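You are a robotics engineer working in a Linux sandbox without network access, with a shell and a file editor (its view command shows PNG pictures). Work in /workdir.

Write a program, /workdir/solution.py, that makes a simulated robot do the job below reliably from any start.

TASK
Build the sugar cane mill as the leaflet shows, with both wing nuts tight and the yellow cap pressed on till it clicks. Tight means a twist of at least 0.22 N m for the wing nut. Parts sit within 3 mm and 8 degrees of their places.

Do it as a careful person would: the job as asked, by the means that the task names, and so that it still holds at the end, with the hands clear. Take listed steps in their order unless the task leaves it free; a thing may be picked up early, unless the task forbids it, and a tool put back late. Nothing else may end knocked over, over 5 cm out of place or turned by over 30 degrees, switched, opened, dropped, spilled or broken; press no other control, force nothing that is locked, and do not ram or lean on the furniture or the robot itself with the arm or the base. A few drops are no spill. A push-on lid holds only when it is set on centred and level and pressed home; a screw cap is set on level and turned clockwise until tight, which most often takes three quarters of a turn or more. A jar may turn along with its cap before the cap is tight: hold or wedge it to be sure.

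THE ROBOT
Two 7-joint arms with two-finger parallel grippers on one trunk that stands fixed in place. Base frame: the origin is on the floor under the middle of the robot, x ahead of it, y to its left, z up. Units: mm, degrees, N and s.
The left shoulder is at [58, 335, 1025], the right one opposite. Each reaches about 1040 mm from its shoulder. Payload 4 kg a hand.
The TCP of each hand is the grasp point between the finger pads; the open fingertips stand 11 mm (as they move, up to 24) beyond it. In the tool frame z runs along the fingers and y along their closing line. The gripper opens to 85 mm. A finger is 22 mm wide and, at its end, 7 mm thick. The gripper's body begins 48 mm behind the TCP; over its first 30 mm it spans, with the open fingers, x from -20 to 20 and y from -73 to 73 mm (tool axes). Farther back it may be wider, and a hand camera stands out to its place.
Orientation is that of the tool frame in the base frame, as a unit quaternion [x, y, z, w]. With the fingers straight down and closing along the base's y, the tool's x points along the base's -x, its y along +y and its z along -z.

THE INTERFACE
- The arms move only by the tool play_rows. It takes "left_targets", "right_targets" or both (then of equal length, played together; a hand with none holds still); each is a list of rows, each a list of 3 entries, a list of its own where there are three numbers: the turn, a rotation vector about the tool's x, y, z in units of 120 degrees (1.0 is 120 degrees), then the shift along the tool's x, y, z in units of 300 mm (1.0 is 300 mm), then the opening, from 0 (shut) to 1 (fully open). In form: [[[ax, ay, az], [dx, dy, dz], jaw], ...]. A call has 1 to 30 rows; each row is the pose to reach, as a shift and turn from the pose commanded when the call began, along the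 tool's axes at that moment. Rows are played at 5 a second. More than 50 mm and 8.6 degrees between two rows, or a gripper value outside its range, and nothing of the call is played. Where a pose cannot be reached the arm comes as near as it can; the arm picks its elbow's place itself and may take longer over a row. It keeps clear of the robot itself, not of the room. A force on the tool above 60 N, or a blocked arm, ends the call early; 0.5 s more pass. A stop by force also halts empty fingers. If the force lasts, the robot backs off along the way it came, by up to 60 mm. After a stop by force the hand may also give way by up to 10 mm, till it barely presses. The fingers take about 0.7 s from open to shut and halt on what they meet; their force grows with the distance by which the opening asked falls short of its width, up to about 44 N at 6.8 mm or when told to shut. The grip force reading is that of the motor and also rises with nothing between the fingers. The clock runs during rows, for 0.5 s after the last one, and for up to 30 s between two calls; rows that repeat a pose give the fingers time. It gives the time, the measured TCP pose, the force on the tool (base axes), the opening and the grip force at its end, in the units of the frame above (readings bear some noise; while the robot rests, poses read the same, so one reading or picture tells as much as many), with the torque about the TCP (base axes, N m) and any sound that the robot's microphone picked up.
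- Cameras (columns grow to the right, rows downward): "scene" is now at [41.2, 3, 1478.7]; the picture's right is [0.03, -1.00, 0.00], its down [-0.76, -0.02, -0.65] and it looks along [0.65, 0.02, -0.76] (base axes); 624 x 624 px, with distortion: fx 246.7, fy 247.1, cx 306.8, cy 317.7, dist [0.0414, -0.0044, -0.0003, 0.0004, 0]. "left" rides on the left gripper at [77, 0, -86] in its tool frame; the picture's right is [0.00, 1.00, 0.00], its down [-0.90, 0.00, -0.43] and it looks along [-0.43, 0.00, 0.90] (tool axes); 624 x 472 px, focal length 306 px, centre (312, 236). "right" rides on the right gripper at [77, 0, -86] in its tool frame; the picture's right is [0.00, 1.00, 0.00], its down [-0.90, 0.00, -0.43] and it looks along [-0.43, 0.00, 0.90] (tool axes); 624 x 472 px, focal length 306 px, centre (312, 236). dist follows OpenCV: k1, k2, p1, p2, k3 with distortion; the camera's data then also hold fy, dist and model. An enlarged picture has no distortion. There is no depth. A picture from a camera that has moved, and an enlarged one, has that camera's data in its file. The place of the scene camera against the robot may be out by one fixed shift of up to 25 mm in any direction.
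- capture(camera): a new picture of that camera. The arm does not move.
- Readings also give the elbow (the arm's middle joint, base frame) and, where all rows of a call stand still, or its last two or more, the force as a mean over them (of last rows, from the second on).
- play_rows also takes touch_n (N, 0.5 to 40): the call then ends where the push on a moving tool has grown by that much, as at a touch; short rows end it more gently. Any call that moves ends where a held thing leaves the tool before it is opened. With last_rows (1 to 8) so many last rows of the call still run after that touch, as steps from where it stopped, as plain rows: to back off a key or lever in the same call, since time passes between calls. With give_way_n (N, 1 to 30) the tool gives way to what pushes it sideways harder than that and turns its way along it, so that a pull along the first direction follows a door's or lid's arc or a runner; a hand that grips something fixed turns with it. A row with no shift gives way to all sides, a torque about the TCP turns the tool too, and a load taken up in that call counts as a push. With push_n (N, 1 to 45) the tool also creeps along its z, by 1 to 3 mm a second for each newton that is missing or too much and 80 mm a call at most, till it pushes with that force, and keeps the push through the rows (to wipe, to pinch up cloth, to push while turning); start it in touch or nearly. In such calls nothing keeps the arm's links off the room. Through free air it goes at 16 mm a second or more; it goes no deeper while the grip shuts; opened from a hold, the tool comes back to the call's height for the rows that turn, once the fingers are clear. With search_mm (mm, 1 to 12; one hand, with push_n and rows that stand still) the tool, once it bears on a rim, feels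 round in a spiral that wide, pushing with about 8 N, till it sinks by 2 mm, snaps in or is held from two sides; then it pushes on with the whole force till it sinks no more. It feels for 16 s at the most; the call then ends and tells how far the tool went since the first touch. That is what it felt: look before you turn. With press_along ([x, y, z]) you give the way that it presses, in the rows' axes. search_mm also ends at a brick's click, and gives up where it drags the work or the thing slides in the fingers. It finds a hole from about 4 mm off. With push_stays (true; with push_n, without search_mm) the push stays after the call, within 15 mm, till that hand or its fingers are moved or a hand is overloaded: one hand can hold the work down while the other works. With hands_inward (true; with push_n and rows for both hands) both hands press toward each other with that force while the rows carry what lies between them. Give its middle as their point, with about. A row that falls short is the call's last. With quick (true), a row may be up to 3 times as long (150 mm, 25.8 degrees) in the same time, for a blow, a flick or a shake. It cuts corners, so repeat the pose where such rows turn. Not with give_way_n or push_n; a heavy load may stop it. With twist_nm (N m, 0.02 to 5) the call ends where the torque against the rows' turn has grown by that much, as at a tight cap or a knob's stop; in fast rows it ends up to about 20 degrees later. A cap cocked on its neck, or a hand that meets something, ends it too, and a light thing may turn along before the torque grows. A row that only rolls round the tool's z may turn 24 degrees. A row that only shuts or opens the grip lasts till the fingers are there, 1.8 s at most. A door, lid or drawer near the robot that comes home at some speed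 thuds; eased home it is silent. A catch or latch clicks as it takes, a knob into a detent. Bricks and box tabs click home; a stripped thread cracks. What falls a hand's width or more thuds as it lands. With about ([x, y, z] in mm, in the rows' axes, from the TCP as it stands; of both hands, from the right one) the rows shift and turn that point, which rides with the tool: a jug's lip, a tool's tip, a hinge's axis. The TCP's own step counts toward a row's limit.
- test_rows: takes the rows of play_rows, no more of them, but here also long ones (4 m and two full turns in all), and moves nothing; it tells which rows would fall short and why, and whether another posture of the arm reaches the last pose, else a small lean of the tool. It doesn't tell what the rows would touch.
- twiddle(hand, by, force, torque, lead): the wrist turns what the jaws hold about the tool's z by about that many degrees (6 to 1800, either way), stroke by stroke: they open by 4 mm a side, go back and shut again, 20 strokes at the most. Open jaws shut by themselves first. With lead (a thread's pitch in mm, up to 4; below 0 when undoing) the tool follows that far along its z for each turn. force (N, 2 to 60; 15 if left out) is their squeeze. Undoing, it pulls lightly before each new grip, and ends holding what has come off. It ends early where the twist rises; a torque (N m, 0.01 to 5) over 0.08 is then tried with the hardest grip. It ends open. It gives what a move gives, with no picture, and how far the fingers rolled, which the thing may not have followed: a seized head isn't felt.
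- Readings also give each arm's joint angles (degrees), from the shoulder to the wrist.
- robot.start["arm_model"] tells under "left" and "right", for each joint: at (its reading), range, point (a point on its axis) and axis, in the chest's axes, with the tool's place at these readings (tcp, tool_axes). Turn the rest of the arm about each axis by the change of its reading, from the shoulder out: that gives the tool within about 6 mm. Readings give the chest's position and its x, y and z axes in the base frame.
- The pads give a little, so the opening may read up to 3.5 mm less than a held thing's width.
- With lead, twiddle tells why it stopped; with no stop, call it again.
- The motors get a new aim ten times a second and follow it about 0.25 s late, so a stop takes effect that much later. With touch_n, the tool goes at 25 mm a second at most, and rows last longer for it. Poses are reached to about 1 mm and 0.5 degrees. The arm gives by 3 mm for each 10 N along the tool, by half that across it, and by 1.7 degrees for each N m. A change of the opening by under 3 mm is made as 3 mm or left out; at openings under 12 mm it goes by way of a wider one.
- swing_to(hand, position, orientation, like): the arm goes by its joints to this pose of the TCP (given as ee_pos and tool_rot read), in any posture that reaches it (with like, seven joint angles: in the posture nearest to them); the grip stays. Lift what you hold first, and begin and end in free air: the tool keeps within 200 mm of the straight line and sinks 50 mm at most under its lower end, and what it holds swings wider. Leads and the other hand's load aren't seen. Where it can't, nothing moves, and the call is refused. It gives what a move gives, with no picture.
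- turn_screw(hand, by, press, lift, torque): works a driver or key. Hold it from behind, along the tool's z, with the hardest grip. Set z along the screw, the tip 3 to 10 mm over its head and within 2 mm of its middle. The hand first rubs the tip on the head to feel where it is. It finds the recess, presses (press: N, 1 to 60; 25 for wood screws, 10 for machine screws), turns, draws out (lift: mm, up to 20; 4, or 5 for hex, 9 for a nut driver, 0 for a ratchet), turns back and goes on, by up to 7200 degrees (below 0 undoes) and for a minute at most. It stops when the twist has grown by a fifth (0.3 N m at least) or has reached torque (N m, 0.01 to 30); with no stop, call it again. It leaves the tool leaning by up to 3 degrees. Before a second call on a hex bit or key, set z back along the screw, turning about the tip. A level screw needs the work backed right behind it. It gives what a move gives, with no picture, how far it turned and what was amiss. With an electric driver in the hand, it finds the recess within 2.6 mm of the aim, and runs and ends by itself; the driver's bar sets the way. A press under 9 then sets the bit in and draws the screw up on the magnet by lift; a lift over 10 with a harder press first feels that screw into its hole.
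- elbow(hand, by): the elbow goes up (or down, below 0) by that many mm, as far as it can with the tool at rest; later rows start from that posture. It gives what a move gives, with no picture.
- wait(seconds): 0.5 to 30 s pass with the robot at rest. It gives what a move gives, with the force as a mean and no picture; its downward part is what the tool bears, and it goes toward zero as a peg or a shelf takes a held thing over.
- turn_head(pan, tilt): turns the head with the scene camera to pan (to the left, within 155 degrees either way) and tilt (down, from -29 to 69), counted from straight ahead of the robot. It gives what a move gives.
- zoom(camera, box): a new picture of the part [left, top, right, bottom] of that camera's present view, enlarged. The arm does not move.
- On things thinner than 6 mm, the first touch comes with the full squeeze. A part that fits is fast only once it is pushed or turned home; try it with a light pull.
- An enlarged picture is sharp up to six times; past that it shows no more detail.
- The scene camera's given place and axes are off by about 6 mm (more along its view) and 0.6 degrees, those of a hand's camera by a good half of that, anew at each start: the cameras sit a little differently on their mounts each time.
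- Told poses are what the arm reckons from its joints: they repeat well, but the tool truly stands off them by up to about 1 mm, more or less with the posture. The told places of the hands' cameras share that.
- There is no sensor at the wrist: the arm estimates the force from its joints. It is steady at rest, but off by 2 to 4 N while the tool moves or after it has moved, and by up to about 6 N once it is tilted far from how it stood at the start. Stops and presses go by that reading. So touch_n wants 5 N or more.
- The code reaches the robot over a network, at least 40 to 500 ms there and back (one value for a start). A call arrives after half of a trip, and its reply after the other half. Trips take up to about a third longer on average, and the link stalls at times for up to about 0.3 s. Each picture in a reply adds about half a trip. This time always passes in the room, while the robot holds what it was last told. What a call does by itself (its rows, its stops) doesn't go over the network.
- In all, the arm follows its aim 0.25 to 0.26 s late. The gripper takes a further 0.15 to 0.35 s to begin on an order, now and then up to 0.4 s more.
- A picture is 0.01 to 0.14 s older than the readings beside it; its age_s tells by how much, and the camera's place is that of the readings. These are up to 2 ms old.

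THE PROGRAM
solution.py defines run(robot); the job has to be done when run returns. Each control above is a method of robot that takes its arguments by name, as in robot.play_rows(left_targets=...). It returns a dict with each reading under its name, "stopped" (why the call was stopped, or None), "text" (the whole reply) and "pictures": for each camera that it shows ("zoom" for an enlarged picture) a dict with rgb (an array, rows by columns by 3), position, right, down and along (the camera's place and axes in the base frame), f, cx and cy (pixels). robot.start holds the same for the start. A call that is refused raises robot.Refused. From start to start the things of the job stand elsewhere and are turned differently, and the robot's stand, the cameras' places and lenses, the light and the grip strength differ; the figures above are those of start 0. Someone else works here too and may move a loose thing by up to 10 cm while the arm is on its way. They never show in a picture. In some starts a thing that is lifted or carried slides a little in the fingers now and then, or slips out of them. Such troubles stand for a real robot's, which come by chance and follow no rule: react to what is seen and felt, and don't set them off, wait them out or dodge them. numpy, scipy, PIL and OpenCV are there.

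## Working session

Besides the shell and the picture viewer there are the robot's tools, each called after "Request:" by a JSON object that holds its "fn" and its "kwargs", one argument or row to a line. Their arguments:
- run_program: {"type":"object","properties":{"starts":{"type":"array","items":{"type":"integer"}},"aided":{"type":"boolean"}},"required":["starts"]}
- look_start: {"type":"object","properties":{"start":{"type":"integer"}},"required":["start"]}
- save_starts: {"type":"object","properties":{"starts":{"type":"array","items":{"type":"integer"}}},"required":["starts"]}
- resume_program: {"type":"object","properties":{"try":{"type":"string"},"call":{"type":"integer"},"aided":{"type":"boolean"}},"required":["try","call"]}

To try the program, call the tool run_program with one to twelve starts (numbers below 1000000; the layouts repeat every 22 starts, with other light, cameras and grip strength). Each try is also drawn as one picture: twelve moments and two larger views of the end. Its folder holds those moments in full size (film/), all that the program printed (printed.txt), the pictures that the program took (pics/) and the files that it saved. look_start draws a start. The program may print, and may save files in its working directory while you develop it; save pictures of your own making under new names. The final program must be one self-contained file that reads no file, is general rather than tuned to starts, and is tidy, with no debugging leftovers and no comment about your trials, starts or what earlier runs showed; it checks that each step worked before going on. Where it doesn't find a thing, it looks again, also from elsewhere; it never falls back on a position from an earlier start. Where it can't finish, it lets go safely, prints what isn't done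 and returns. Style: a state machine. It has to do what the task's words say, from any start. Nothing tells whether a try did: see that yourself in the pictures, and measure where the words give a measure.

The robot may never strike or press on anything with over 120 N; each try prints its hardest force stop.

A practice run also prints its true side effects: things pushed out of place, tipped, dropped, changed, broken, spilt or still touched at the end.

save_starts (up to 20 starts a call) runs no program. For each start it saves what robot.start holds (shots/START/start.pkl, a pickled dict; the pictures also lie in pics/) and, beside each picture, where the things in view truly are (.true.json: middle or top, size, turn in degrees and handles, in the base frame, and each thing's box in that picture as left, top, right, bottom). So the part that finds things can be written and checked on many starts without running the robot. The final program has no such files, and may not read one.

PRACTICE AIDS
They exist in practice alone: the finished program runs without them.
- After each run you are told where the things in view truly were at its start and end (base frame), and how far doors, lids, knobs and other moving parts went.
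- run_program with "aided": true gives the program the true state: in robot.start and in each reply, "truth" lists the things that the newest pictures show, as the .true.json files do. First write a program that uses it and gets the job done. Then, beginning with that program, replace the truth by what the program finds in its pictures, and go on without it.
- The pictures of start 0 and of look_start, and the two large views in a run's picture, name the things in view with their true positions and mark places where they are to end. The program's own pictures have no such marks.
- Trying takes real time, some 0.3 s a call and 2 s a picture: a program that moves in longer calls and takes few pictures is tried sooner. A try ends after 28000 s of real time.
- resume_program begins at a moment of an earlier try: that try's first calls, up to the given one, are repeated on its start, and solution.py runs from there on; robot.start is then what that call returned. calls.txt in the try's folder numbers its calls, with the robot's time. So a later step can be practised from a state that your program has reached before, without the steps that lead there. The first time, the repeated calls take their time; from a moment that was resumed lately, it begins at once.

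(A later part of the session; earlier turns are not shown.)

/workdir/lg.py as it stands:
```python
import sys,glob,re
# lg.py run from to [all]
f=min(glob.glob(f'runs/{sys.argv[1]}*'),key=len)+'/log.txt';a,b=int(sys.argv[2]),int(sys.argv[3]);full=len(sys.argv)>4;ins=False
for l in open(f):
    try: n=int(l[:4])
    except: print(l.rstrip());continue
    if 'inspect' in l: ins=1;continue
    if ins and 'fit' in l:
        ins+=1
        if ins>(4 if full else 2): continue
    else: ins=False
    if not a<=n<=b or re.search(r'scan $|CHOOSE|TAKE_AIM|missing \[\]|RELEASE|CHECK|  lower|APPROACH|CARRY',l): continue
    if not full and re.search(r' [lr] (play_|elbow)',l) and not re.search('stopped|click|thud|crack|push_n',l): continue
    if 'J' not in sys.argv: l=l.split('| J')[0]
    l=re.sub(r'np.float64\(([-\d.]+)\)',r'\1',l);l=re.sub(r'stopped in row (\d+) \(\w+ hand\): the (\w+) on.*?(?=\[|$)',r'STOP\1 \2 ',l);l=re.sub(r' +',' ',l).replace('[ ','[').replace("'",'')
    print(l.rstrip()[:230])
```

```bash
cd /workdir && python lg.py 034_start20 76 132 all | cut -c1-200; ls runs/034_start20/pics | sed -n '28,60p' | tr '\n' ' '
```

```text
 76 174.7 fit bush 0.80 480 [-0. -0. -0. -0. 0. 0.]
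 76 174.7 fit bush 0.80 481 [-0.5 0.4 -0. -0. 0. 0. ]
 76 174.7 fit bush 0.54 600 [-1. 1. 0. -0. 0. -0.1]
 76 174.7 plan bush [665. -143.9 730.6] lean0 right w 30 tilt 20 roll 0 open 46 cost0.6 seat [-0. 54. -10.] cpu0.3
 76 174.7 GRASP bush
 77 178.9 r play_ 1 [661.8 -147.6 812.8] w46.0 F [-1.3 1. 0.8] Tz-0.25
 78 181.6 r play_ 11 {touch_n: 8.0} [661.1 -147.3 757.8] w46.0 F [-0.7 0.4 1.1] Tz-0.06
 79 183.5 r play_ 1 [661.1 -147.2 758. ] w30.0 F [-0.9 0. 0.9] Tz-0.06
 80 183.5 fit bush 0.79 464 [-0.5 -0.4 0. -0. 0. 0.6]
 81 187.9 r play_ 17 [557.4 139.7 828.4] w0.0 F [-0.9 1. 0.3] Tz-0.20 stopped in row 17 (right hand): the held thing left the tool
 81 187.9 setback stopped in row 17 (right hand): the held thing left the tool; the commanded pose is now the measured one
 81 187.9 LOSE
 81 187.9 forget
 81 187.9 forgot bush [561.3 143.6 801. ]
 82 189.5 r play_ 1 [557.6 139.5 828.1] w40.2 F [-0.5 0.4 0.2] Tz-0.13
 82 189.5 RECOVER
 83 191.1 r play_ 5 [557.9 139.1 886.2] w40.2 F [-1.2 -0.5 1.2] Tz-0.12
 84 195.5 r play_ 19 [458.4 -362.7 1006.6] w40.2 F [0.9 -0.4 0.1] Tz-0.03
 85 196.2 l play_ 1 [341.9 613.2 1003.4] w49.9 F [-0.2 0. -0.4] Tz0.07
 86 200.4 l play_ 18 [502.9 143.8 942.2] w84.6 F [-1.4 -0.5 -0.5] Tz0.12
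 87 200.4 EXAMINE
 88 204.9 l play_ 1 [502.9 143.9 942.4] w84.6 F [-1.5 -0.5 -0.5] Tz0.12
 89 207.5 l play_ 10 [510.5 141.4 810.1] w84.6 F [-0.6 -0.5 0.3] Tz0.12
 92 209.8 l play_ 5 [511.3 141.5 874.5] w84.6 F [-1.6 -1.6 0. ] Tz0.10
 93 212.1 l play_ 9 [511.5 71.3 810.1] w84.6 F [0.5 0.7 -0.4] Tz0.11
 95 213.4 l play_ 3 [511.2 71.8 831.8] w84.6 F [-2.4 -1.3 -0.3] Tz0.03
 96 215.7 l play_ 9 [510.5 211.6 899.6] w84.6 F [-1.6 -0.6 -0.3] Tz0.06
 97 215.7 forget
 97 215.7 forgot bush [570.8 141.7 733.9]
 97 215.7 admit
 97 215.7 admit [(bush, 0.63, 1423), (wing nut, 0.46, 1510), (cap, 0.49, 635), (bush, 0.72, 1637), (wing nut, 0.55, 1803), (cap, 0.56, 1022)] (array([562.5, 138.4, 741.9]), 115)
 97 215.7 plan bush [562.5 138.4 741.9] lean115 left w 30 tilt 120 roll 0 open 36 cost20.7 STOP [74. 306. -31.4] cpu22.2
 97 215.7 GRASP bush
 98 246.6 l play_ 1 [510.7 211.3 899.5] w84.6 F [-1.6 -0.5 -0.2] Tz0.06
 99 249.7 l play_ 13 [558.7 135.8 815.5] w35.9 F [-2.3 -1.7 2. ] Tz0.04
 100 252.0 l play_ 11 {touch_n: 8.0} [558.3 135.8 787.2] w35.9 F [-4.2 0.1 2.3] Tz0.05 stopped in row 8 (left hand): TOUCH
 101 253.5 l play_ 5 [559.2 136.1 842.4] w35.9 F [-1. -0.4 -2.3] Tz0.02
 101 253.5 setback the fingers met something above the bush
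 101 253.5 EXAMINE
 102 254.7 l play_ 3 [559.2 136.1 871.6] w35.9 F [-1.5 -1.1 0.3] Tz-0.02
 103 257.7 l play_ 12 [516.1 138.6 826.5] w84.6 F [-0.3 -0.1 0.6] Tz0.10
 106 260.1 l play_ 4 [516.6 137.5 873. ] w84.6 F [-1.3 -1. 1.7] Tz-0.09
 107 262.1 l play_ 7 [516.1 68.7 826.7] w84.6 F [-0.3 0.3 2.7] Tz0.28
 109 262.9 l play_ 1 [516.1 68.7 827.1] w84.6 F [-0.4 0.3 2.7] Tz0.27
 110 265.3 l play_ 9 [516.6 208.5 916.7] w84.6 F [1. -2.2 0.2] Tz-0.01
 111 265.3 forget
 111 265.3 forgot bush [562.5 138.4 741.9]
 111 265.3 admit
 111 265.3 admit [(bush, 0.71, 1630), (wing nut, 0.48, 1496), (cap, 0.53, 1193), (bush, 0.71, 1631), (wing nut, 0.52, 1568), (cap, 0.54, 1018)] (array([562.7, 138.2, 742.4]), 115)
 111 265.3 plan bush [562.7 138.2 742.4] lean115 left w 30 tilt 120 roll 0 open 36 cost25.9 STOP [74. 306. -31.4] cpu24.9
 111 265.3 GRASP bush
 112 296.1 l play_ 1 [516.7 208.3 916.6] w84.6 F [1.1 -2.1 0.4] Tz-0.01
 113 299.1 l play_ 12 [559. 134.8 816.7] w35.9 F [-1.4 0.8 1. ] Tz0.16
 114 301.4 l play_ 11 {touch_n: 8.0} [559.1 134.4 788.2] w35.9 F [-1. 0. 1.] Tz0.01 stopped in row 9 (left hand): TOUCH
 115 302.9 l play_ 5 [559.4 134.9 842.6] w36.3 F [-2.2 -0.4 0.9] Tz-0.02
 115 302.9 setback the fingers met something above the bush
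 115 302.9 EXAMINE
 116 304.1 l play_ 3 [559.5 135. 869.3] w36.3 F [-0.7 -0.2 -0.1] Tz-0.08
 117 307.1 l play_ 12 [516.3 138.5 826.8] w85.0 F [0. -0.3 1. ] Tz0.18
 120 309.7 l play_ 4 [517.6 137.7 872.9] w85.0 F [-0.8 -0.2 -1.9] Tz0.06
 121 311.6 l play_ 7 [516.6 68.8 827.5] w85.0 F [-0.7 0.3 0.5] Tz0.07
 123 312.5 l play_ 1 [516.5 68.7 827.4] w85.0 F [-0.6 0.3 0.5] Tz0.08
 124 314.9 l play_ 9 [516.8 208.3 917.7] w85.0 F [-2.3 -1.7 0.5] Tz0.03
 125 314.9 forget
 125 314.9 forgot bush [562.7 138.2 742.4]
 125 314.9 admit
 125 314.9 admit [(bush, 0.7, 1630), (wing nut, 0.44, 1610), (cap, 0.53, 1149), (bush, 0.7, 1630), (wing nut, 0.53, 1698), (cap, 0.54, 1020)] (array([562.8, 138.2, 742.3]), 114)
 125 314.9 plan bush [562.8 138.2 742.3] lean114 left w 30 tilt 120 roll 0 open 36 cost26.4 STOP [74. 306. -31.4] cpu26.8
 125 314.9 GRASP bush
 126 345.7 l play_ 1 [516.8 208.1 917.4] w85.0 F [-2.1 -1.9 0.4] Tz0.04
 127 348.5 l play_ 11 [559.2 132.7 814.7] w36.3 F [0.7 -0.3 0.9] Tz0.13
 128 350.6 l play_ 11 {touch_n: 8.0} [559.5 132. 785.8] w36.3 F [-2.8 0. 1.2] Tz-0.01 stopped in row 8 (left hand): TOUCH
 129 352.2 l play_ 5 [559.8 133.3 840.9] w36.3 F [-0.7 -1.8 -0.2] Tz-0.01
 129 352.2 setback the fingers met something above the bush
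 129 352.2 EXAMINE
 130 353.4 l play_ 3 [560.2 133. 864.9] w36.3 F [-0.1 -0.1 0.3] Tz0.01
 131 356.2 l play_ 11 [516.3 138.2 826.7] w85.0 F [-0.5 0.9 0.5] Tz0.12
032_left.png 037_zoom.json 037_zoom.png 040_zoom.json 040_zoom.png 041_zoom.json 041_zoom.png 044_zoom.json 044_zoom.png 053_zoom.json 053_zoom.png 063_zoom.json 063_zoom.png 069_right.json 069_right.png 074_zoom.json 074_zoom.png 077_zoom.json 077_zoom.png 078_zoom.json 078_zoom.png 081_zoom.json 081_zoom.png 089_zoom.json 089_zoom.png 092_right.json 092_right.png 097_zoom.json 097_zoom.png 106_left.json 106_left.png 109_left.json 109_left.png 
```

```bash
cd /workdir && cat src/g_plan.py
```

```text
# ------------------------------------------------------------------ grips, seats and plans

ALL_ROUND, BOTH_WAYS, END_ON = range(0, 360, 15), (0, 180), (90, 270)
SKEWED = (0, 15, 30, 150, 165, 180, 195, 210, 330, 345)
TILTS = (0, 10, 20, 30, 45, 60, 75, 90, 120, 135, 150, 180, -10, -20, -30, -45, -60, -90, -120, -135, -150)
SIDEWAYS = (45, 60, 75, 90, 105, 120, 135, -45, -60, -75, -90, -105, -120, -135)
HOVER = 55.0


class Grip:
    """Fingers across the point (x, 0, z) of a part, their tips `depth` past it and within the heights `room`.
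    A grip without `room` is for a part on its side; with a `twist` it closes along the part's axis."""

    def __init__(self, z, width, depth, room, headings=ALL_ROUND, tilts=TILTS, rolls=(0,), x=0.0, twist=0, cost=0.0, mounts=True):
        self.point, self.width, self.depth, self.room, self.twist = np.array([x, 0.0, z]), width, depth, room, twist
        self.ways, self.cost, self.mounts = list(itertools.product(tilts, headings, rolls)), cost, mounts

    @functools.lru_cache(maxsize=None)
    def tool(self, tilt, heading, roll=0):
        """The tool's pose in the part's frame; on a shallow part a leaning pad takes it near its lower corner."""
        if not self.room:
            upright, limit = 90 * np.sign(tilt), self.depth
        elif abs(tilt) > 90:
            upright, limit = 180 * np.sign(tilt), self.room[1] - self.point[2]
        else:
            upright, limit = 0, self.point[2] - self.room[0]
        tip, half = fingertip(self.width), self.width / 2 + 6.7
        aside = np.clip((tilt - upright) / 9, -5, 5) if self.depth < 7 or not self.room else 0.0
        tool = hand_pose(self.point, heading, tilt, roll) @ turn("z", self.twist) @ shift(aside, 0, self.depth - tip)
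        down = hand_pose(self.point, heading, upright)[:3, 2]
        reach = np.max((apply(tool, corners(-6.5, 6.5, -half, half, tip - 30, tip - 4.5)) - self.point) @ down) + 4.5
        return pose(min(0.0, limit - reach) * down) @ tool


def spare(*where, cost, **how):
    """A grip that only serves to move or turn a part."""
    return Grip(*where, cost=cost, mounts=False, **how)


def end_grips(z, width, depth, headings=ALL_ROUND):
    return [spare(z, width, depth, None, headings, (90,), twist=twist, cost=10.0) for twist in (90, -90)]


ROLLER_GRIPS = [Grip(95, 14, 6, (88.5, 120), tilts=(0, 10, 20, 30, -10, -20)),
                Grip(55, 50, 12, (25, 80), tilts=(30,) + SIDEWAYS, cost=2.0),
                Grip(72, 50, 9, (25, 90), tilts=(30,) + SIDEWAYS, cost=4.0),
                spare(32, 50, 9, (15, 80), tilts=SIDEWAYS, cost=6.0),
                spare(98, 14, 10, (88.5, 120), tilts=SIDEWAYS, cost=14.0),
                spare(6, 14, 10, (-20, 13.7), tilts=SIDEWAYS, cost=20.0), *end_grips(51.1, 71, -9.5)]
BEAM_TILTS = (0, 10, 20, 30, 40, -10, -20, -30)
GRIPS = {BUSH: [Grip(14.5, 30, 3.2, (11.3, 17.3)), spare(14.5, 30, 7, (2, 17.3), tilts=SIDEWAYS, cost=-1.0),
                spare(4.5, 20, 3.5, (0, 8), tilts=(135, 150, 180, -135, -150), cost=4.0), *end_grips(9.5, 19, 3)],
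         LONG_ROLLER: ROLLER_GRIPS,
         SHORT_ROLLER: ROLLER_GRIPS,
         GUIDE: [Grip(44, 64, 1.5, (20, 68), END_ON), Grip(60, 8, 12, (30, 68), BOTH_WAYS, cost=4.0), *end_grips(35, 70, 2.5, END_ON)],
         BEAM: [Grip(8, 42, 6, (1.5, 14), BOTH_WAYS, BEAM_TILTS, (0, 6, -6, 12, -12), x, cost=abs(x) / 20) for x in (0, 30, -30)],
         NUT: [Grip(6, 18, 4.3, (1.7, 18.3), SKEWED), spare(14, 40, 7, (3, 18.3), END_ON, cost=3.0),
               spare(14, 39, 7.8, None, [way + skew for way in END_ON for skew in (14, 21, -14, -21)], SIDEWAYS, cost=3.0)]
         + [spare(16, 4, 3.3, (12.7, 18.3), BOTH_WAYS, x=x, cost=6.0) for x in (15, -15)],
         GEAR: [Grip(16, 26, 4.5, (11.5, 20.3)), spare(5, 59, 3.5, (1.5, 20), range(15, 360, 30), cost=5.0), *end_grips(11, 22, 5)],
         CRANK: [Grip(8, 26, 6.3, (1.7, 14), SKEWED), spare(56, 22, 9, (30, 68), x=88, cost=3.0)],
         CAP: [Grip(8, 24, 5, (3, 15.3)), *end_grips(8.5, 17, 6)]}


class Seat:
    """A place in the mill, or (step 0) in the holder.  A part is clear of it `entry` mm higher up, and fits it
    every `period` degrees.  The edges within `span` mm of it show a camera where it is."""

    def __init__(self, step, kind, place, entry, period, span, tilts=(-20, 90)):
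        self.step, self.kind, self.pose, self.entry = step, kind, place, entry
        self.period, self.span, self.tilts = period, span, tilts
        self.y, self.keyed = place[1, 3], kind in (GEAR, CRANK)


def leaflet_seats():
    across = turn("z", 90)
    meshing = {y: shift(0, y) @ turn("z", 15 * bool(y)) for y in SHAFTS}
    return ([Seat(2, BUSH, shift(0, y, -10), 10, 15, 75) for y in SHAFTS]
            + [Seat(3, SHORT_ROLLER if y else LONG_ROLLER, shift(z=-6.6) @ meshing[y], 15.6, 90, 55) for y in SHAFTS]
            + [Seat(4, GUIDE, shift(*SLOT) @ across, SLOT_RIM, 180, 60),
               Seat(5, BEAM, shift(z=BEAM_SEAT) @ across, 65.6, 180, 135)]
            + [Seat(6, NUT, shift(0, y, BEAM_TOP), STUD_TOP - BEAM_TOP, 15, 30, tilts=(0, 0)) for y in POSTS]
            + [Seat(7.5 if y else 7, GEAR, shift(z=BEAM_TOP) @ meshing[y], 21.4 if y else 49.6, 90, 18) for y in SHAFTS]
            + [Seat(8, CRANK, shift(z=118), 27.6, 360, 18),
               Seat(9, CAP, shift(z=135.6), 10, 15, 18)])


class Hold:
    """A way for an arm to have its fingers round a part at some place."""

    def __init__(self, arm, grip, way, tool, opening, cost):
        self.arm, self.grip, self.tool, self.opening, self.cost = arm, grip, tool, opening, cost
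        self.tilt, self.heading, self.roll = way


def holds(arms, relief, kind, place, lift, picking):
    """All holds that are in reach, also `lift` mm higher up, and leave the open fingers room.
    The fingers may take a fallen part a little higher up than its grip says."""
    found, slack = [], 1.5 * (picking and lean_of(place) > 4)
    gaps = ((16, 5, 0), (16, 3, 0.6), (11, 2, 2), (8, 1, 5), (6, 0, 12)) if picking else ((10, 4, 0), (10, 2, 1.5), (7, 1, 4))
    for grip in GRIPS[kind]:
        for way in grip.ways:
            tool = place @ grip.tool(*way)
            if tool[2, 2] > 0.05 or abs(tool[2, 1]) > (0.52 if picking else 0.25) or way[2] and not picking:
                continue
            strains = [(arm, 0.5 * (arm.strain(tool) + arm.strain(shift(z=lift) @ tool))) for arm in arms]
            strains = [(arm, strain) for arm, strain in strains if np.isfinite(strain)]
            for gap, margin, tightness in gaps if strains else ():
                opening = min(round(grip.width + gap), FULL_OPENING)
                if (rise := max(relief.hand_rise(tool, opening, margin) + 0.3, 0)) <= slack:
                    cost = grip.cost / 2 + tightness + (lean_of(-tool) / 40) ** 2 + (way[2] / 6) ** 2 + 20 * tool[2, 1] ** 2
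                    found += [Hold(arm, grip, way, shift(z=rise) @ tool, opening, cost + strain + 3 * rise) for arm, strain in strains]
                    break
    return found


class Plan:
    """One arm takes a thing and puts it down: in its seat, or else somewhere better."""

    def __init__(self, thing, pick, put, seat):
        self.thing, self.pick, self.put, self.seat, self.arm = thing, pick, put, seat, pick.arm
        self.held = inv(pick.grip.tool(pick.tilt, pick.heading))
        self.goal = put.tool @ self.held
        swing = self.arm.heading(pick.tool) - self.arm.heading(put.tool)
        self.hover = shift(z=HOVER) @ pick.tool
        distance, angle = apart(self.arm.pose, self.hover)
        self.at_hand = distance < 30 and angle < 25
        self.cost = pick.cost + put.cost + 0.5 * self.arm.parked + (swing / 140) ** 2 - 2.0 * self.at_hand

    @property
    def skin(self):
        return np.r_[hand_skin(round(self.pick.grip.width)), apply(self.held, self.thing.kind.skin)]


def pairings(thing, picks, puts, period, seat=None):
    """Each pick with the cheapest put that holds the part in the same way."""
    def key(hold):
        return hold.arm, hold.grip, hold.tilt, hold.heading % period

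    best = {key(put): put for put in sorted(puts, key=lambda put: -put.cost)}
    return [Plan(thing, pick, best[key(pick)], seat) for pick in picks if key(pick) in best]


class Planner:
    """Chooses which part goes next, with which arm and grip, and by way of which stop if it needs one."""

    def __init__(self, arms, bench):
        self.arms, self.bench = arms, bench

    def way_out(self, thing):
        """The shift that draws a thing out from under the deck, so that it can be lifted."""
        bench = self.bench
        if thing.points[:, 2].min() > bench.level + 3:
            return np.eye(4)
        deck = Relief(bench.mill, [apply(bench.mill, solid.points) for solid in BASE.shape.solids])
        outward = bench.mill[:3, 0] * np.sign(apply(inv(bench.mill), thing.middle)[0])
        shifts = (pose(distance * outward) for distance in range(0, 130, 6))
        return next((out for out in shifts if deck.rise(out @ thing.pose, thing.kind.skin, 3) < 15), np.eye(4))

    def picks(self, thing):
        return holds(self.arms, self.bench.relief(), thing.kind, thing.pose, HOVER, True)

    def mountings(self, thing, seat):
        """The holds at a seat; a hand that leans backward sees the part at a flat angle, which costs."""
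        found = holds(self.arms, self.bench.relief(thing), seat.kind, self.bench.mill @ seat.pose, seat.entry + 15, False)
        for hold in found:
            hold.cost += (min(hold.tilt, 0) / 14) ** 2
        return [hold for hold in found if hold.grip.mounts and seat.tilts[0] <= hold.tilt <= seat.tilts[1]]

    def hole(self, kind, place):
        """The holder's hole as a seat, if a stop is in one."""
        if kind in ROLLERS and place[2, 2] > 0.99 and place[2, 3] > self.bench.level + 3:
            return Seat(0, kind, inv(self.bench.mill) @ place, 15.6, 15, 130)
        return None

    def cheapest(self, plans):
        """The cheapest of these plans, all for one thing, that has a way from the pick to the put; a high way adds to its cost."""
        if plans:
            relief, out = self.bench.relief(plans[0].thing), self.way_out(plans[0].thing)
            for plan in sorted(plans, key=lambda plan: plan.cost)[:30]:
                if stops := route(plan.arm, relief, plan.skin, out @ plan.pick.tool, plan.put.tool):
                    plan.cost += (np.mean(stops, 0)[2, 3] - plan.put.tool[2, 3]) / 40
                    return plan
        return None

    def direct(self, thing, mountings):
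        """The best way straight into a seat; `mountings` are the holds at each of the seats."""
        picks, spinning = self.picks(thing), thing.pose[2, 2] < 0.9 and not thing.kind.outline
        return self.cheapest([plan for seat, puts in mountings.items()
                              for plan in pairings(thing, picks, puts, 15 if spinning else seat.period, seat)])

    def stops(self, thing, rests, goal):
        """Free places for a thing, those near the way from it to the goal first."""
        bench, kind, relief = self.bench, thing.kind, self.bench.relief(thing)
        spots = apply(bench.mill, list(itertools.product(range(-160, 161, 40), range(-450, 451, 50), [-DECK])))
        spots = [spot for spot in spots if min(arm.strain(hand_pose(spot + 60 * UP, bearing(spot))) for arm in self.arms) < 1.5]
        spots.sort(key=lambda spot: np.linalg.norm(spot - thing.middle) + 1.5 * np.linalg.norm(spot - goal))
        for rest in rests:
            upright = rest[2, 2] > 0.99
            if upright and kind in ROLLERS:
                places = [holder.pose @ shift(x, 0, 6.4) for holder in bench.loose(HOLDER) for x in HOLDER_HOLES]
                yield from (place for place in places if relief.rise(place @ shift(z=16), kind.skin, 3) < 17)
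            centred = pose(-apply(rest, kind.middle) * [1, 1, 0]) @ rest
            spins = [0] if upright and kind.outline < 90 else range(0, kind.outline if upright else 360, 45)
            places = (pose(spot) @ turn("z", yaw_of(bench.mill) + spin) @ centred for spot in spots for spin in spins)
            yield from itertools.islice((place for place in places if relief.rise(place, kind.skin, 32) < 1
                                         and bench.holds(apply(place, kind.hull.points), 25).all()), 40)

    def detour(self, thing, mountings):
        """A way to a stop from which the thing goes into a seat, or can be stood up, or where it lies better than now."""
        kind, here, picks, relief = thing.kind, thing.pose, self.picks(thing), self.bench.relief(thing)
        goal, period = apply(self.bench.mill, next(iter(mountings)).pose[:3, 3]), kind.outline or 15
        cramped = relief.rise(here, kind.skin, 28) > 1
        rests = sorted((rest for rest in kind.rests if lean_of(rest) < lean_of(here) + 5 + 90 * cramped), key=lean_of)
        found, standing = [], []
        for stop in self.stops(thing, rests, goal) if picks else ():
            puts = holds(self.arms, relief, kind, stop, HOVER, False)
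            standing += puts if lean_of(stop) < 5 else []
            if plan := self.cheapest(pairings(thing, picks, puts, period)):
                thing.pose = plan.goal
                wobbly = kind in ROLLERS and lean_of(stop) < 5 and not self.hole(kind, stop)
                if onward := self.direct(thing, mountings):
                    found.append((plan.cost + onward.cost + 20 * wobbly, plan))
                elif lean_of(stop) > 5 and (onward := self.cheapest(pairings(thing, self.picks(thing), standing, period))):
                    found.append((plan.cost + onward.cost + 50, plan))
                elif lean_of(stop) < lean_of(here) - 30 or cramped:
                    found.append((plan.cost + 100 + lean_of(stop), plan))
                thing.pose = here
                if sum(cost < 100 for cost, _ in found) > 8 or found and found[-1][0] < 10:
                    break
        return min(found, key=lambda entry: entry[0])[1] if found else None

    def plan(self, things, seats):
        """The best plan for any of these things; those that have fallen go first, while there is most room."""
        fallen = [thing for thing in things if self.bench.astray(thing)]
        for group in (fallen, [thing for thing in things if thing not in fallen]):
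            mountings = {thing: {seat: self.mountings(thing, seat) for seat in seats if seat.kind is thing.kind} for thing in group}
            plans = [plan for thing in group if (plan := self.direct(thing, mountings[thing]))]
            if plans:
                return min(plans, key=lambda plan: plan.cost)
            if plan := next(filter(None, (self.detour(thing, mountings[thing]) for thing in group)), None):
                return plan
        return None

    def escapes(self, thing):
        """The level shifts that bring a cramped thing into the open, the most promising first; none for one that would tip."""
        kind, relief, found = thing.kind, self.bench.relief(thing), []
        skin = kind.skin[apply(thing.pose, kind.skin)[:, 2] > thing.points[:, 2].min() + 1]
        for way in at_height(circle(1, 24), 0) if thing.top[2] - thing.points[:, 2].min() < 64 else ():
            rolling = not kind.outline and np.linalg.norm(np.cross(way, thing.pose[:3, 2] * [1, 1, 0]))
            for distance in range(10, 151, 10):
                place = pose(distance * way) @ thing.pose
                if relief.rise(place, skin, 0) > 1 or not self.bench.holds(apply(place, kind.middle), 50):
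                    break
                crowding = sum(np.clip(relief.rise(place, skin, margin), 0, 80) / 80 for margin in (8, 18, 28, 48, 72))
                reach = min(min(arm.strain(hand_pose(place[:3, 3], bearing(place[:3, 3]), 15)) for arm in self.arms), 8)
                found += [(crowding + reach / 4 + distance / 120 + rolling, distance * way)] * (distance > 10)
        ways = [way for _, way in sorted(found, key=lambda entry: entry[0])]
        return sorted(ways[:40], key=lambda way: not holds(self.arms, relief, kind, pose(way) @ thing.pose, HOVER, True)) + ways[40:]

    def refuge(self, arm, thing, held, origin):
        """The tool's pose that puts down what an arm holds, however it sits in the fingers: in a free place, or at `origin`."""
        kind, relief = thing.kind, self.bench.relief(thing)
        opening = round(arm.opening) + 10
        as_held = pose(-thing.middle * [1, 1, 0] - thing.points[:, 2].min() * UP) @ thing.pose
        stops = self.stops(thing, sorted(kind.rests, key=lean_of) + [as_held], thing.middle)
        for stop in itertools.chain(stops, [origin]):
            tools = [stop @ turn("z", angle) @ inv(held) for angle in range(0, 360, kind.outline or 15)]
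            for tool in sorted(tools, key=arm.strain):
                if (arm.strain(tool) < (np.inf if stop is origin else 4) and abs(tool[2, 1]) < 0.25
                        and relief.hand_rise(tool, opening, 4) < (3 if stop is origin else 0)
                        and route(arm, relief, np.r_[hand_skin(opening), apply(held, kind.skin)], arm.pose, tool)):
                    return tool
        return None
```

```bash
cd /workdir && ls runs/034_start20/pics/*.png | sed -n '24,36p' | xargs -n1 basename | tr '\n' ' '; python - <<'EOF'
from PIL import Image
import glob
fs=sorted(glob.glob('/workdir/runs/034_start20/pics/*.png'))
sel=[f for f in fs if 106<=int(f.split('/')[-1][:3])<=125][:4]
print(sel)
W=Image.new('RGB',(1248,944))
for i,f in enumerate(sel): W.paste(Image.open(f).resize((624,472)),(624*(i%2),472*(i//2)))
W.save('/workdir/v/a.png')
EOF
grep -n "def base_shape" -A32 src/b_models.py | cut -c1-170
```

```text
078_zoom.png 081_zoom.png 089_zoom.png 092_right.png 097_zoom.png 106_left.png 109_left.png 110_zoom.png 114_zoom.png 117_zoom.png 125_left.png 126_zoom.png 130_zoom.png ['/workdir/runs/034_start20/pics/106_left.png', '/workdir/runs/034_start20/pics/109_left.png', '/workdir/runs/034_start20/pics/110_zoom.png', '/workdir/runs/034_start20/pics/114_zoom.png']
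79:def base_shape():
80-    shape = Shape(1.0, "green")
81-    shape.block(corners(-60.2, 60.2, -143, 143, -DECK, 0))
82-    shape.block(corners(-58, 58, -168, 168, -DECK, -DECK + 9))
83-    shape.block(corners(-84, -60, -85, -55, -3, 0))
84-    for y in SHAFTS:
85-        shape.ring(11.5, 0, shift(0, y))
86-        shape.ring(10.3, -1.2, shift(0, y), sunk=1.2)
87-    for y in POSTS:
88-        shape.pitch, shape.colour = 2.5, "green"
89-        shape.lathe([(10, 0), (10, BEAM_SEAT - 0.5), (9.5, BEAM_SEAT)], 0, y, rings=[0, 2])
90-        shape.pitch, shape.colour = 1.0, None
91-        shape.lathe([(4, BEAM_SEAT), (4, STUD_TOP - 1), (3, STUD_TOP)], 0, y)
92-    shape.pitch, shape.colour = 2.5, "green"
93-    shape.prism(rectangle(-9.5, 9.5, -38, 38) + SLOT, 0, SLOT_RIM)
94-    shape.loop(at_height(rectangle(-6, 6, -34.1, 34.1) + SLOT, SLOT_RIM))
95-    shape.loop(at_height(rectangle(-4.5, 4.5, -32.5, 32.5) + SLOT, SLOT_RIM - 1.4), sunk=1.5)
96-    shape.pitch = 9.0
97-    for rim in ((57.2, 60.2, -140, 140), (-57.2, 57.2, 140, 143), (-57.2, 57.2, -143, -140), (-60.2, -57.2, -55, 140),
98-                (-60.2, -57.2, -140, -85), (-84, -57.2, -58, -55), (-84, -57.2, -85, -82)):
99-        shape.prism(rectangle(*rim), 0, 5.3)
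100-    return shape
101-
102-
103-def bush_shape():
104-    shape = Shape(0.7, "brass")
105-    shape.lathe([(9.3, 0), (10, 0.7), (10, 10)], rings=[0, 1])
106-    shape.lathe([(14.3, 10), (15, 10.7), (15, 18.3), (14.3, 19)])
107-    shape.ring(8.85, 19)
108-    shape.ring(7.35, 17.5, sunk=1.5)
109-    shape.ring(7.35, 0)
110-    return shape
111-
```

View /workdir/v/a.png

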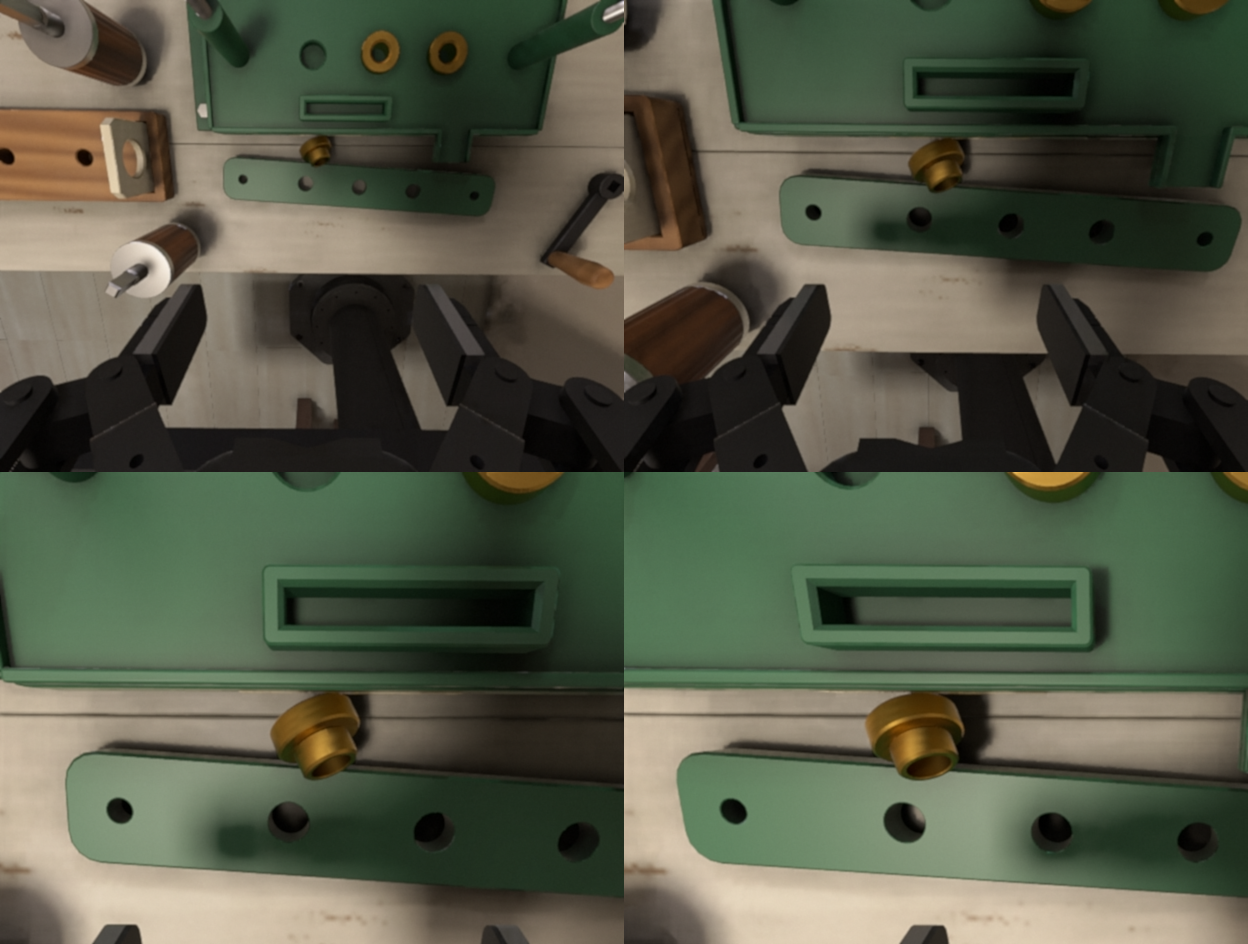

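```bash
cd /workdir && python lg.py 034_start50 465 500 | cut -c1-200 | grep -v "fit wing" | head -30; echo ...; python lg.py 034_start50 500 527 all J | cut -c1-230 | grep -v "fit wing"; echo ...;  python lg.py 034_start50 553 590 | cut -c1-200 | grep -v "fit wing" | head -30
```

```text
 465 1262.7 r play_ 26 [583.7 -237.6 955.4] w0.0 F [0.3 -1. 0.8] Tz-0.06 stopped in row 24 (right hand): the held thing left the tool
 465 1262.7 setback stopped in row 24 (right hand): the held thing left the tool; the commanded pose is now the measured one
 465 1262.7 LOSE
 465 1262.7 forget
 465 1262.7 forgot gear [588.9 -237.9 928. ]
 466 1264.4 RECOVER
 469 1267.7 EXAMINE
 479 1285.7 forget
 479 1285.7 forgot gear [479.4 -577.1 732.2]
 479 1285.7 admit
 479 1285.7 admit [(gear, 0.7, 2700), (gear, 0.7, 2700)] (array([479.5, -576.9, 732.2]), 0)
 479 1285.7 plan gear [479.5 -576.9 732.2] lean0 right w 26 tilt 0 roll 0 open 42 cost0.1 seat [0. 54. 96.] cpu0.3
 479 1285.7 GRASP gear
 484 1324.8 fit gear 0.58 900 [-1.6 0.5 0. 0. -0. 0.1]
 484 1324.8 fit gear 0.72 900 [-0.7 0.5 -1.8 0. 0.2 0.1]
 486 1332.0 fit gear 0.71 900 [0. -0. 0. -0. -0. 0.]
 487 1332.0 fit site 0.65 262 [-1.1 0.5 0. 0. -0. 0.5]
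 488 1332.0 fit gear 0.63 900 [-1.2 1.2 -0. -0. -0. -1. ]
 488 1332.0 INSERT gear
 491 1339.0 fit gear 0.69 900 [0. 0. 0. -0. 0. 0.]
 493 1343.2 -> 12.78
 495 1346.2 -> -1.81
 498 1350.4 fit gear 0.70 900 [0.4 0.5 -0. -0. -0. -0.4]
 498 1350.4 fit gear 0.74 900 [0. 0.4 -1. -0.1 -0.1 -0.4]
 498 1350.4 plan crank [717. -331.4 756.2] lean0 right w 22 tilt 10 roll 0 open 38 cost7.8 STOP [120. -93. -40.] cpu0.8
...
 500 1358.6 r play_ 18 [744.7 -364.5 846.5] w62.4 F [0. -2.7 -0.3] Tz0.16 | J [9 63 24 41 -12 77 -77] nom [2 62 0 41 10 77 -86] E [432 -278 1214]
 501 1358.6 fit crank 0.66 382 [0. -0. 0. 0. -0. -0.]
 501 1358.6 fit crank 0.66 382 [0.7 0.1 0. 0. -0. -1.3]
 501 1358.6 plan crank [717.5 -330.9 756.2] lean0 right w 22 tilt 10 roll 0 open 38 cost5.9 STOP [120. -93. -40.] cpu0.8
 501 1358.6 GRASP crank
 502 1363.3 r play_ 1 [744.7 -364.3 846.8] w38.4 F [-0.1 -3.1 -0.2] Tz0.21 | J [9 63 24 41 -12 77 -78] nom [2 62 0 40 10 77 -87] E [432 -278 1214]
 503 1366.6 r play_ 11 {touch_n: 8.0} [744.5 -363.7 791.9] w38.4 F [1.1 -1.6 -0.1] Tz0.01 | J [9 66 24 45 -12 70 -78] nom [2 65 0 44 11 70 -88] E [442 -274 1193]
 504 1368.2 r play_ 1 [744.5 -363.9 792.9] w23.5 F [0.9 -1.6 0.2] Tz0.03 | J [9 66 24 45 -12 70 -78] nom [2 65 0 44 11 70 -88] E [441 -274 1194]
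 505 1368.2 fit crank 0.54 181 [-2.7 0.4 0. -1.7 -2.9 0.8]
 505 1368.2 fit crank 0.59 190 [-3.5 -0.3 6.8 -0.5 -1.8 0.5]
 505 1368.2 fit crank 0.59 190 [-3.6 -0.3 7. -0.4 -1.9 0.5]
 505 1368.2 SET_DOWN
 506 1371.9 r play_ 30 [726.8 -374.6 804.8] w23.5 F [-0.7 -1.9 -4.3] Tz0.11 stopped in row 7 (right hand): the arm was blocked | J [8 69 24 36 -11 82 -78] nom [1 68 0 36 12 82 -86] E [450 -283 1175]
 506 1371.9 setback the right arm did not get there: stopped in row 7 (right hand): the arm was blocked; the commanded pose is now the measured one
 506 1371.9 PUT_ASIDE
 507 1373.5 r play_ 3 [723.9 -375.7 805.7] w23.5 F [12.2 -3.6 -18. ] Tz-0.23 | J [8 69 24 35 -10 84 -78] nom [1 69 0 34 12 84 -86] E [451 -284 1172]
 507 1373.5 setback the right arm did not get there: None
 507 1373.5 ABANDON
 508 1375.6 r play_ 22 {touch_n: 7.0} [722.8 -376.2 806. ] w23.2 F [0.1 -2.2 -4.5] Tz-0.05 stopped in row 5 (right hand): TOUCH | J [8 69 24 35 -10 84 -78] nom [1 69 0 35 12 84 -86] E [451 -284 1173]
 508 1375.6 LOSE
 508 1375.6 forget
 508 1375.6 forgot crank [694.1 -346.3 779.9]
 509 1377.1 r play_ 1 [722.3 -376.1 806.7] w32.5 F [1.5 -2.6 -1.5] Tz-0.11 | J [8 69 24 36 -10 84 -78] nom [1 68 0 35 12 84 -86] E [451 -284 1174]
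 509 1377.1 RECOVER
 510 1379.2 r play_ 6 [722.1 -376.4 892.5] w32.5 F [1.1 -1.4 -0.5] Tz-0.20 | J [6 66 24 27 -10 95 -78] nom [1 65 0 26 12 95 -84] E [442 -294 1197]
 511 1383.7 r play_ 18 [635.4 -345.7 942.2] w85.1 F [0.5 -1.6 -1. ] Tz-0.10 | J [-1 34 1 80 -1 56 2] nom [-2 34 0 80 0 56 1] E [294 -339 1374]
 512 1383.7 missing [crank] cpu1.4
 513 1386.9 r play_ 1 [635.3 -345.8 941.7] w85.1 F [0.4 -1.7 -1.2] Tz-0.07 | J [-1 34 1 80 -1 56 2] nom [-2 34 0 80 0 56 1] E [294 -339 1374]
 514 1389.4 r play_ 8 [634.6 -458.1 942.1] w85.1 F [0.6 -0.3 -0.2] Tz-0.06 | J [-14 36 0 77 -3 58 15] nom [-14 36 0 77 -2 58 15] E [297 -392 1367]
 515 1389.4 missing [crank] cpu2.1
 515 1389.4 admit
 515 1389.4 admit [(crank, 0.69, 1109), (crank, 0.72, 947), (crank, 0.62, 705)] (array([730.5, -243. , 787.8]), 89)
 515 1389.4 EXAMINE
 516 1421.1 r play_ 1 [634.7 -457.9 942.3] w85.1 F [0.5 -0.2 -0.3] Tz-0.03 | J [-13 36 0 77 -3 58 15] nom [-14 36 0 77 -2 58 14] E [297 -392 1367]
 517 1424.0 r play_ 10 [670.6 -242.5 930.4] w85.1 F [0.4 -2.6 -1.1] Tz0.12 | J [10 40 2 71 0 59 -8] nom [9 40 0 71 2 59 -10] E [327 -289 1348]
 520 1426.5 r play_ 1 [670.6 -242.4 930.4] w85.1 F [0.7 -2.4 -1. ] Tz0.15 | J [10 40 2 71 0 59 -8] nom [9 40 0 71 2 59 -10] E [327 -289 1348]
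 521 1428.8 r play_ 7 [670.6 -338.9 929.6] w85.1 F [0.1 -0.2 -1.3] Tz-0.03 | J [0 39 1 73 -1 58 2] nom [-1 39 0 73 0 58 1] E [325 -337 1352]
 523 1430.5 r play_ 1 [670.7 -338.7 929.5] w85.1 F [0. -0.2 -1.2] Tz0.00 | J [0 39 1 73 -1 58 2] nom [-1 39 0 73 0 58 1] E [325 -337 1351]
 524 1433.4 r play_ 10 [671.1 -146.1 930.4] w85.1 F [0.5 -1.1 -0.6] Tz0.00 | J [20 43 3 65 1 63 -18] nom [18 43 0 65 4 63 -20] E [333 -238 1332]
 525 1433.4 forget
 525 1433.4 forgot crank [730.5 -243. 787.8]
 525 1433.4 admit
 525 1433.4 admit [(crank, 0.58, 1833), (crank, 0.64, 1643)] (array([684.9, -281.3, 809. ]), 84)
 525 1433.4 DRAG
 525 1433.4 setback no hand reaches the spot that is to be touched
 525 1433.4 EXAMINE
 526 1465.2 r play_ 1 [671.1 -146.3 930.7] w85.1 F [0.5 -1. -0.7] Tz-0.01 | J [20 43 3 65 1 63 -18] nom [18 43 0 65 3 63 -20] E [333 -239 1332]
 527 1467.9 r play_ 9 [626. -281.4 951.6] w85.1 F [0.3 0.2 -1.1] Tz-0.09 | J [6 32 2 81 0 57 -5] nom [5 32 0 81 1 57 -6] E [284 -310 1380]
...
 555 1538.5 forget
 555 1538.5 forgot crank [671.3 -319.3 747.6]
 555 1538.5 admit
 555 1538.5 admit [(crank, 0.61, 680)] (array([670.9, -322.6, 750.9]), 103)
 555 1538.5 DRAG
 555 1538.5 setback no hand reaches the spot that is to be touched
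 555 1538.5 EXAMINE
 565 1555.4 forget
 565 1555.4 forgot crank [670.9 -322.6 750.9]
 565 1555.4 admit
 565 1555.4 admit [(crank, 0.56, 837)] None
 565 1555.4 RECOVER
 568 1562.2 missing [crank] cpu1.3
 571 1567.9 missing [crank] cpu2.1
 571 1567.9 admit
 571 1567.9 admit [(crank, 0.72, 387), (crank, 0.64, 1160)] (array([673.1, -313.4, 772.7]), 97)
 571 1567.9 EXAMINE
 581 1611.7 forget
 581 1611.7 forgot crank [673.1 -313.4 772.7]
 581 1611.7 admit
 581 1611.7 admit [(crank, 0.53, 1382)] None
 581 1611.7 RECOVER
 584 1618.2 missing [crank] cpu1.1
 587 1623.5 missing [crank] cpu1.1
 587 1623.5 admit
 587 1623.5 admit [(crank, 0.75, 432), (crank, 0.75, 117)] (array([701. , -337.7, 756.2]), 0)
 587 1623.5 EXAMINE
```

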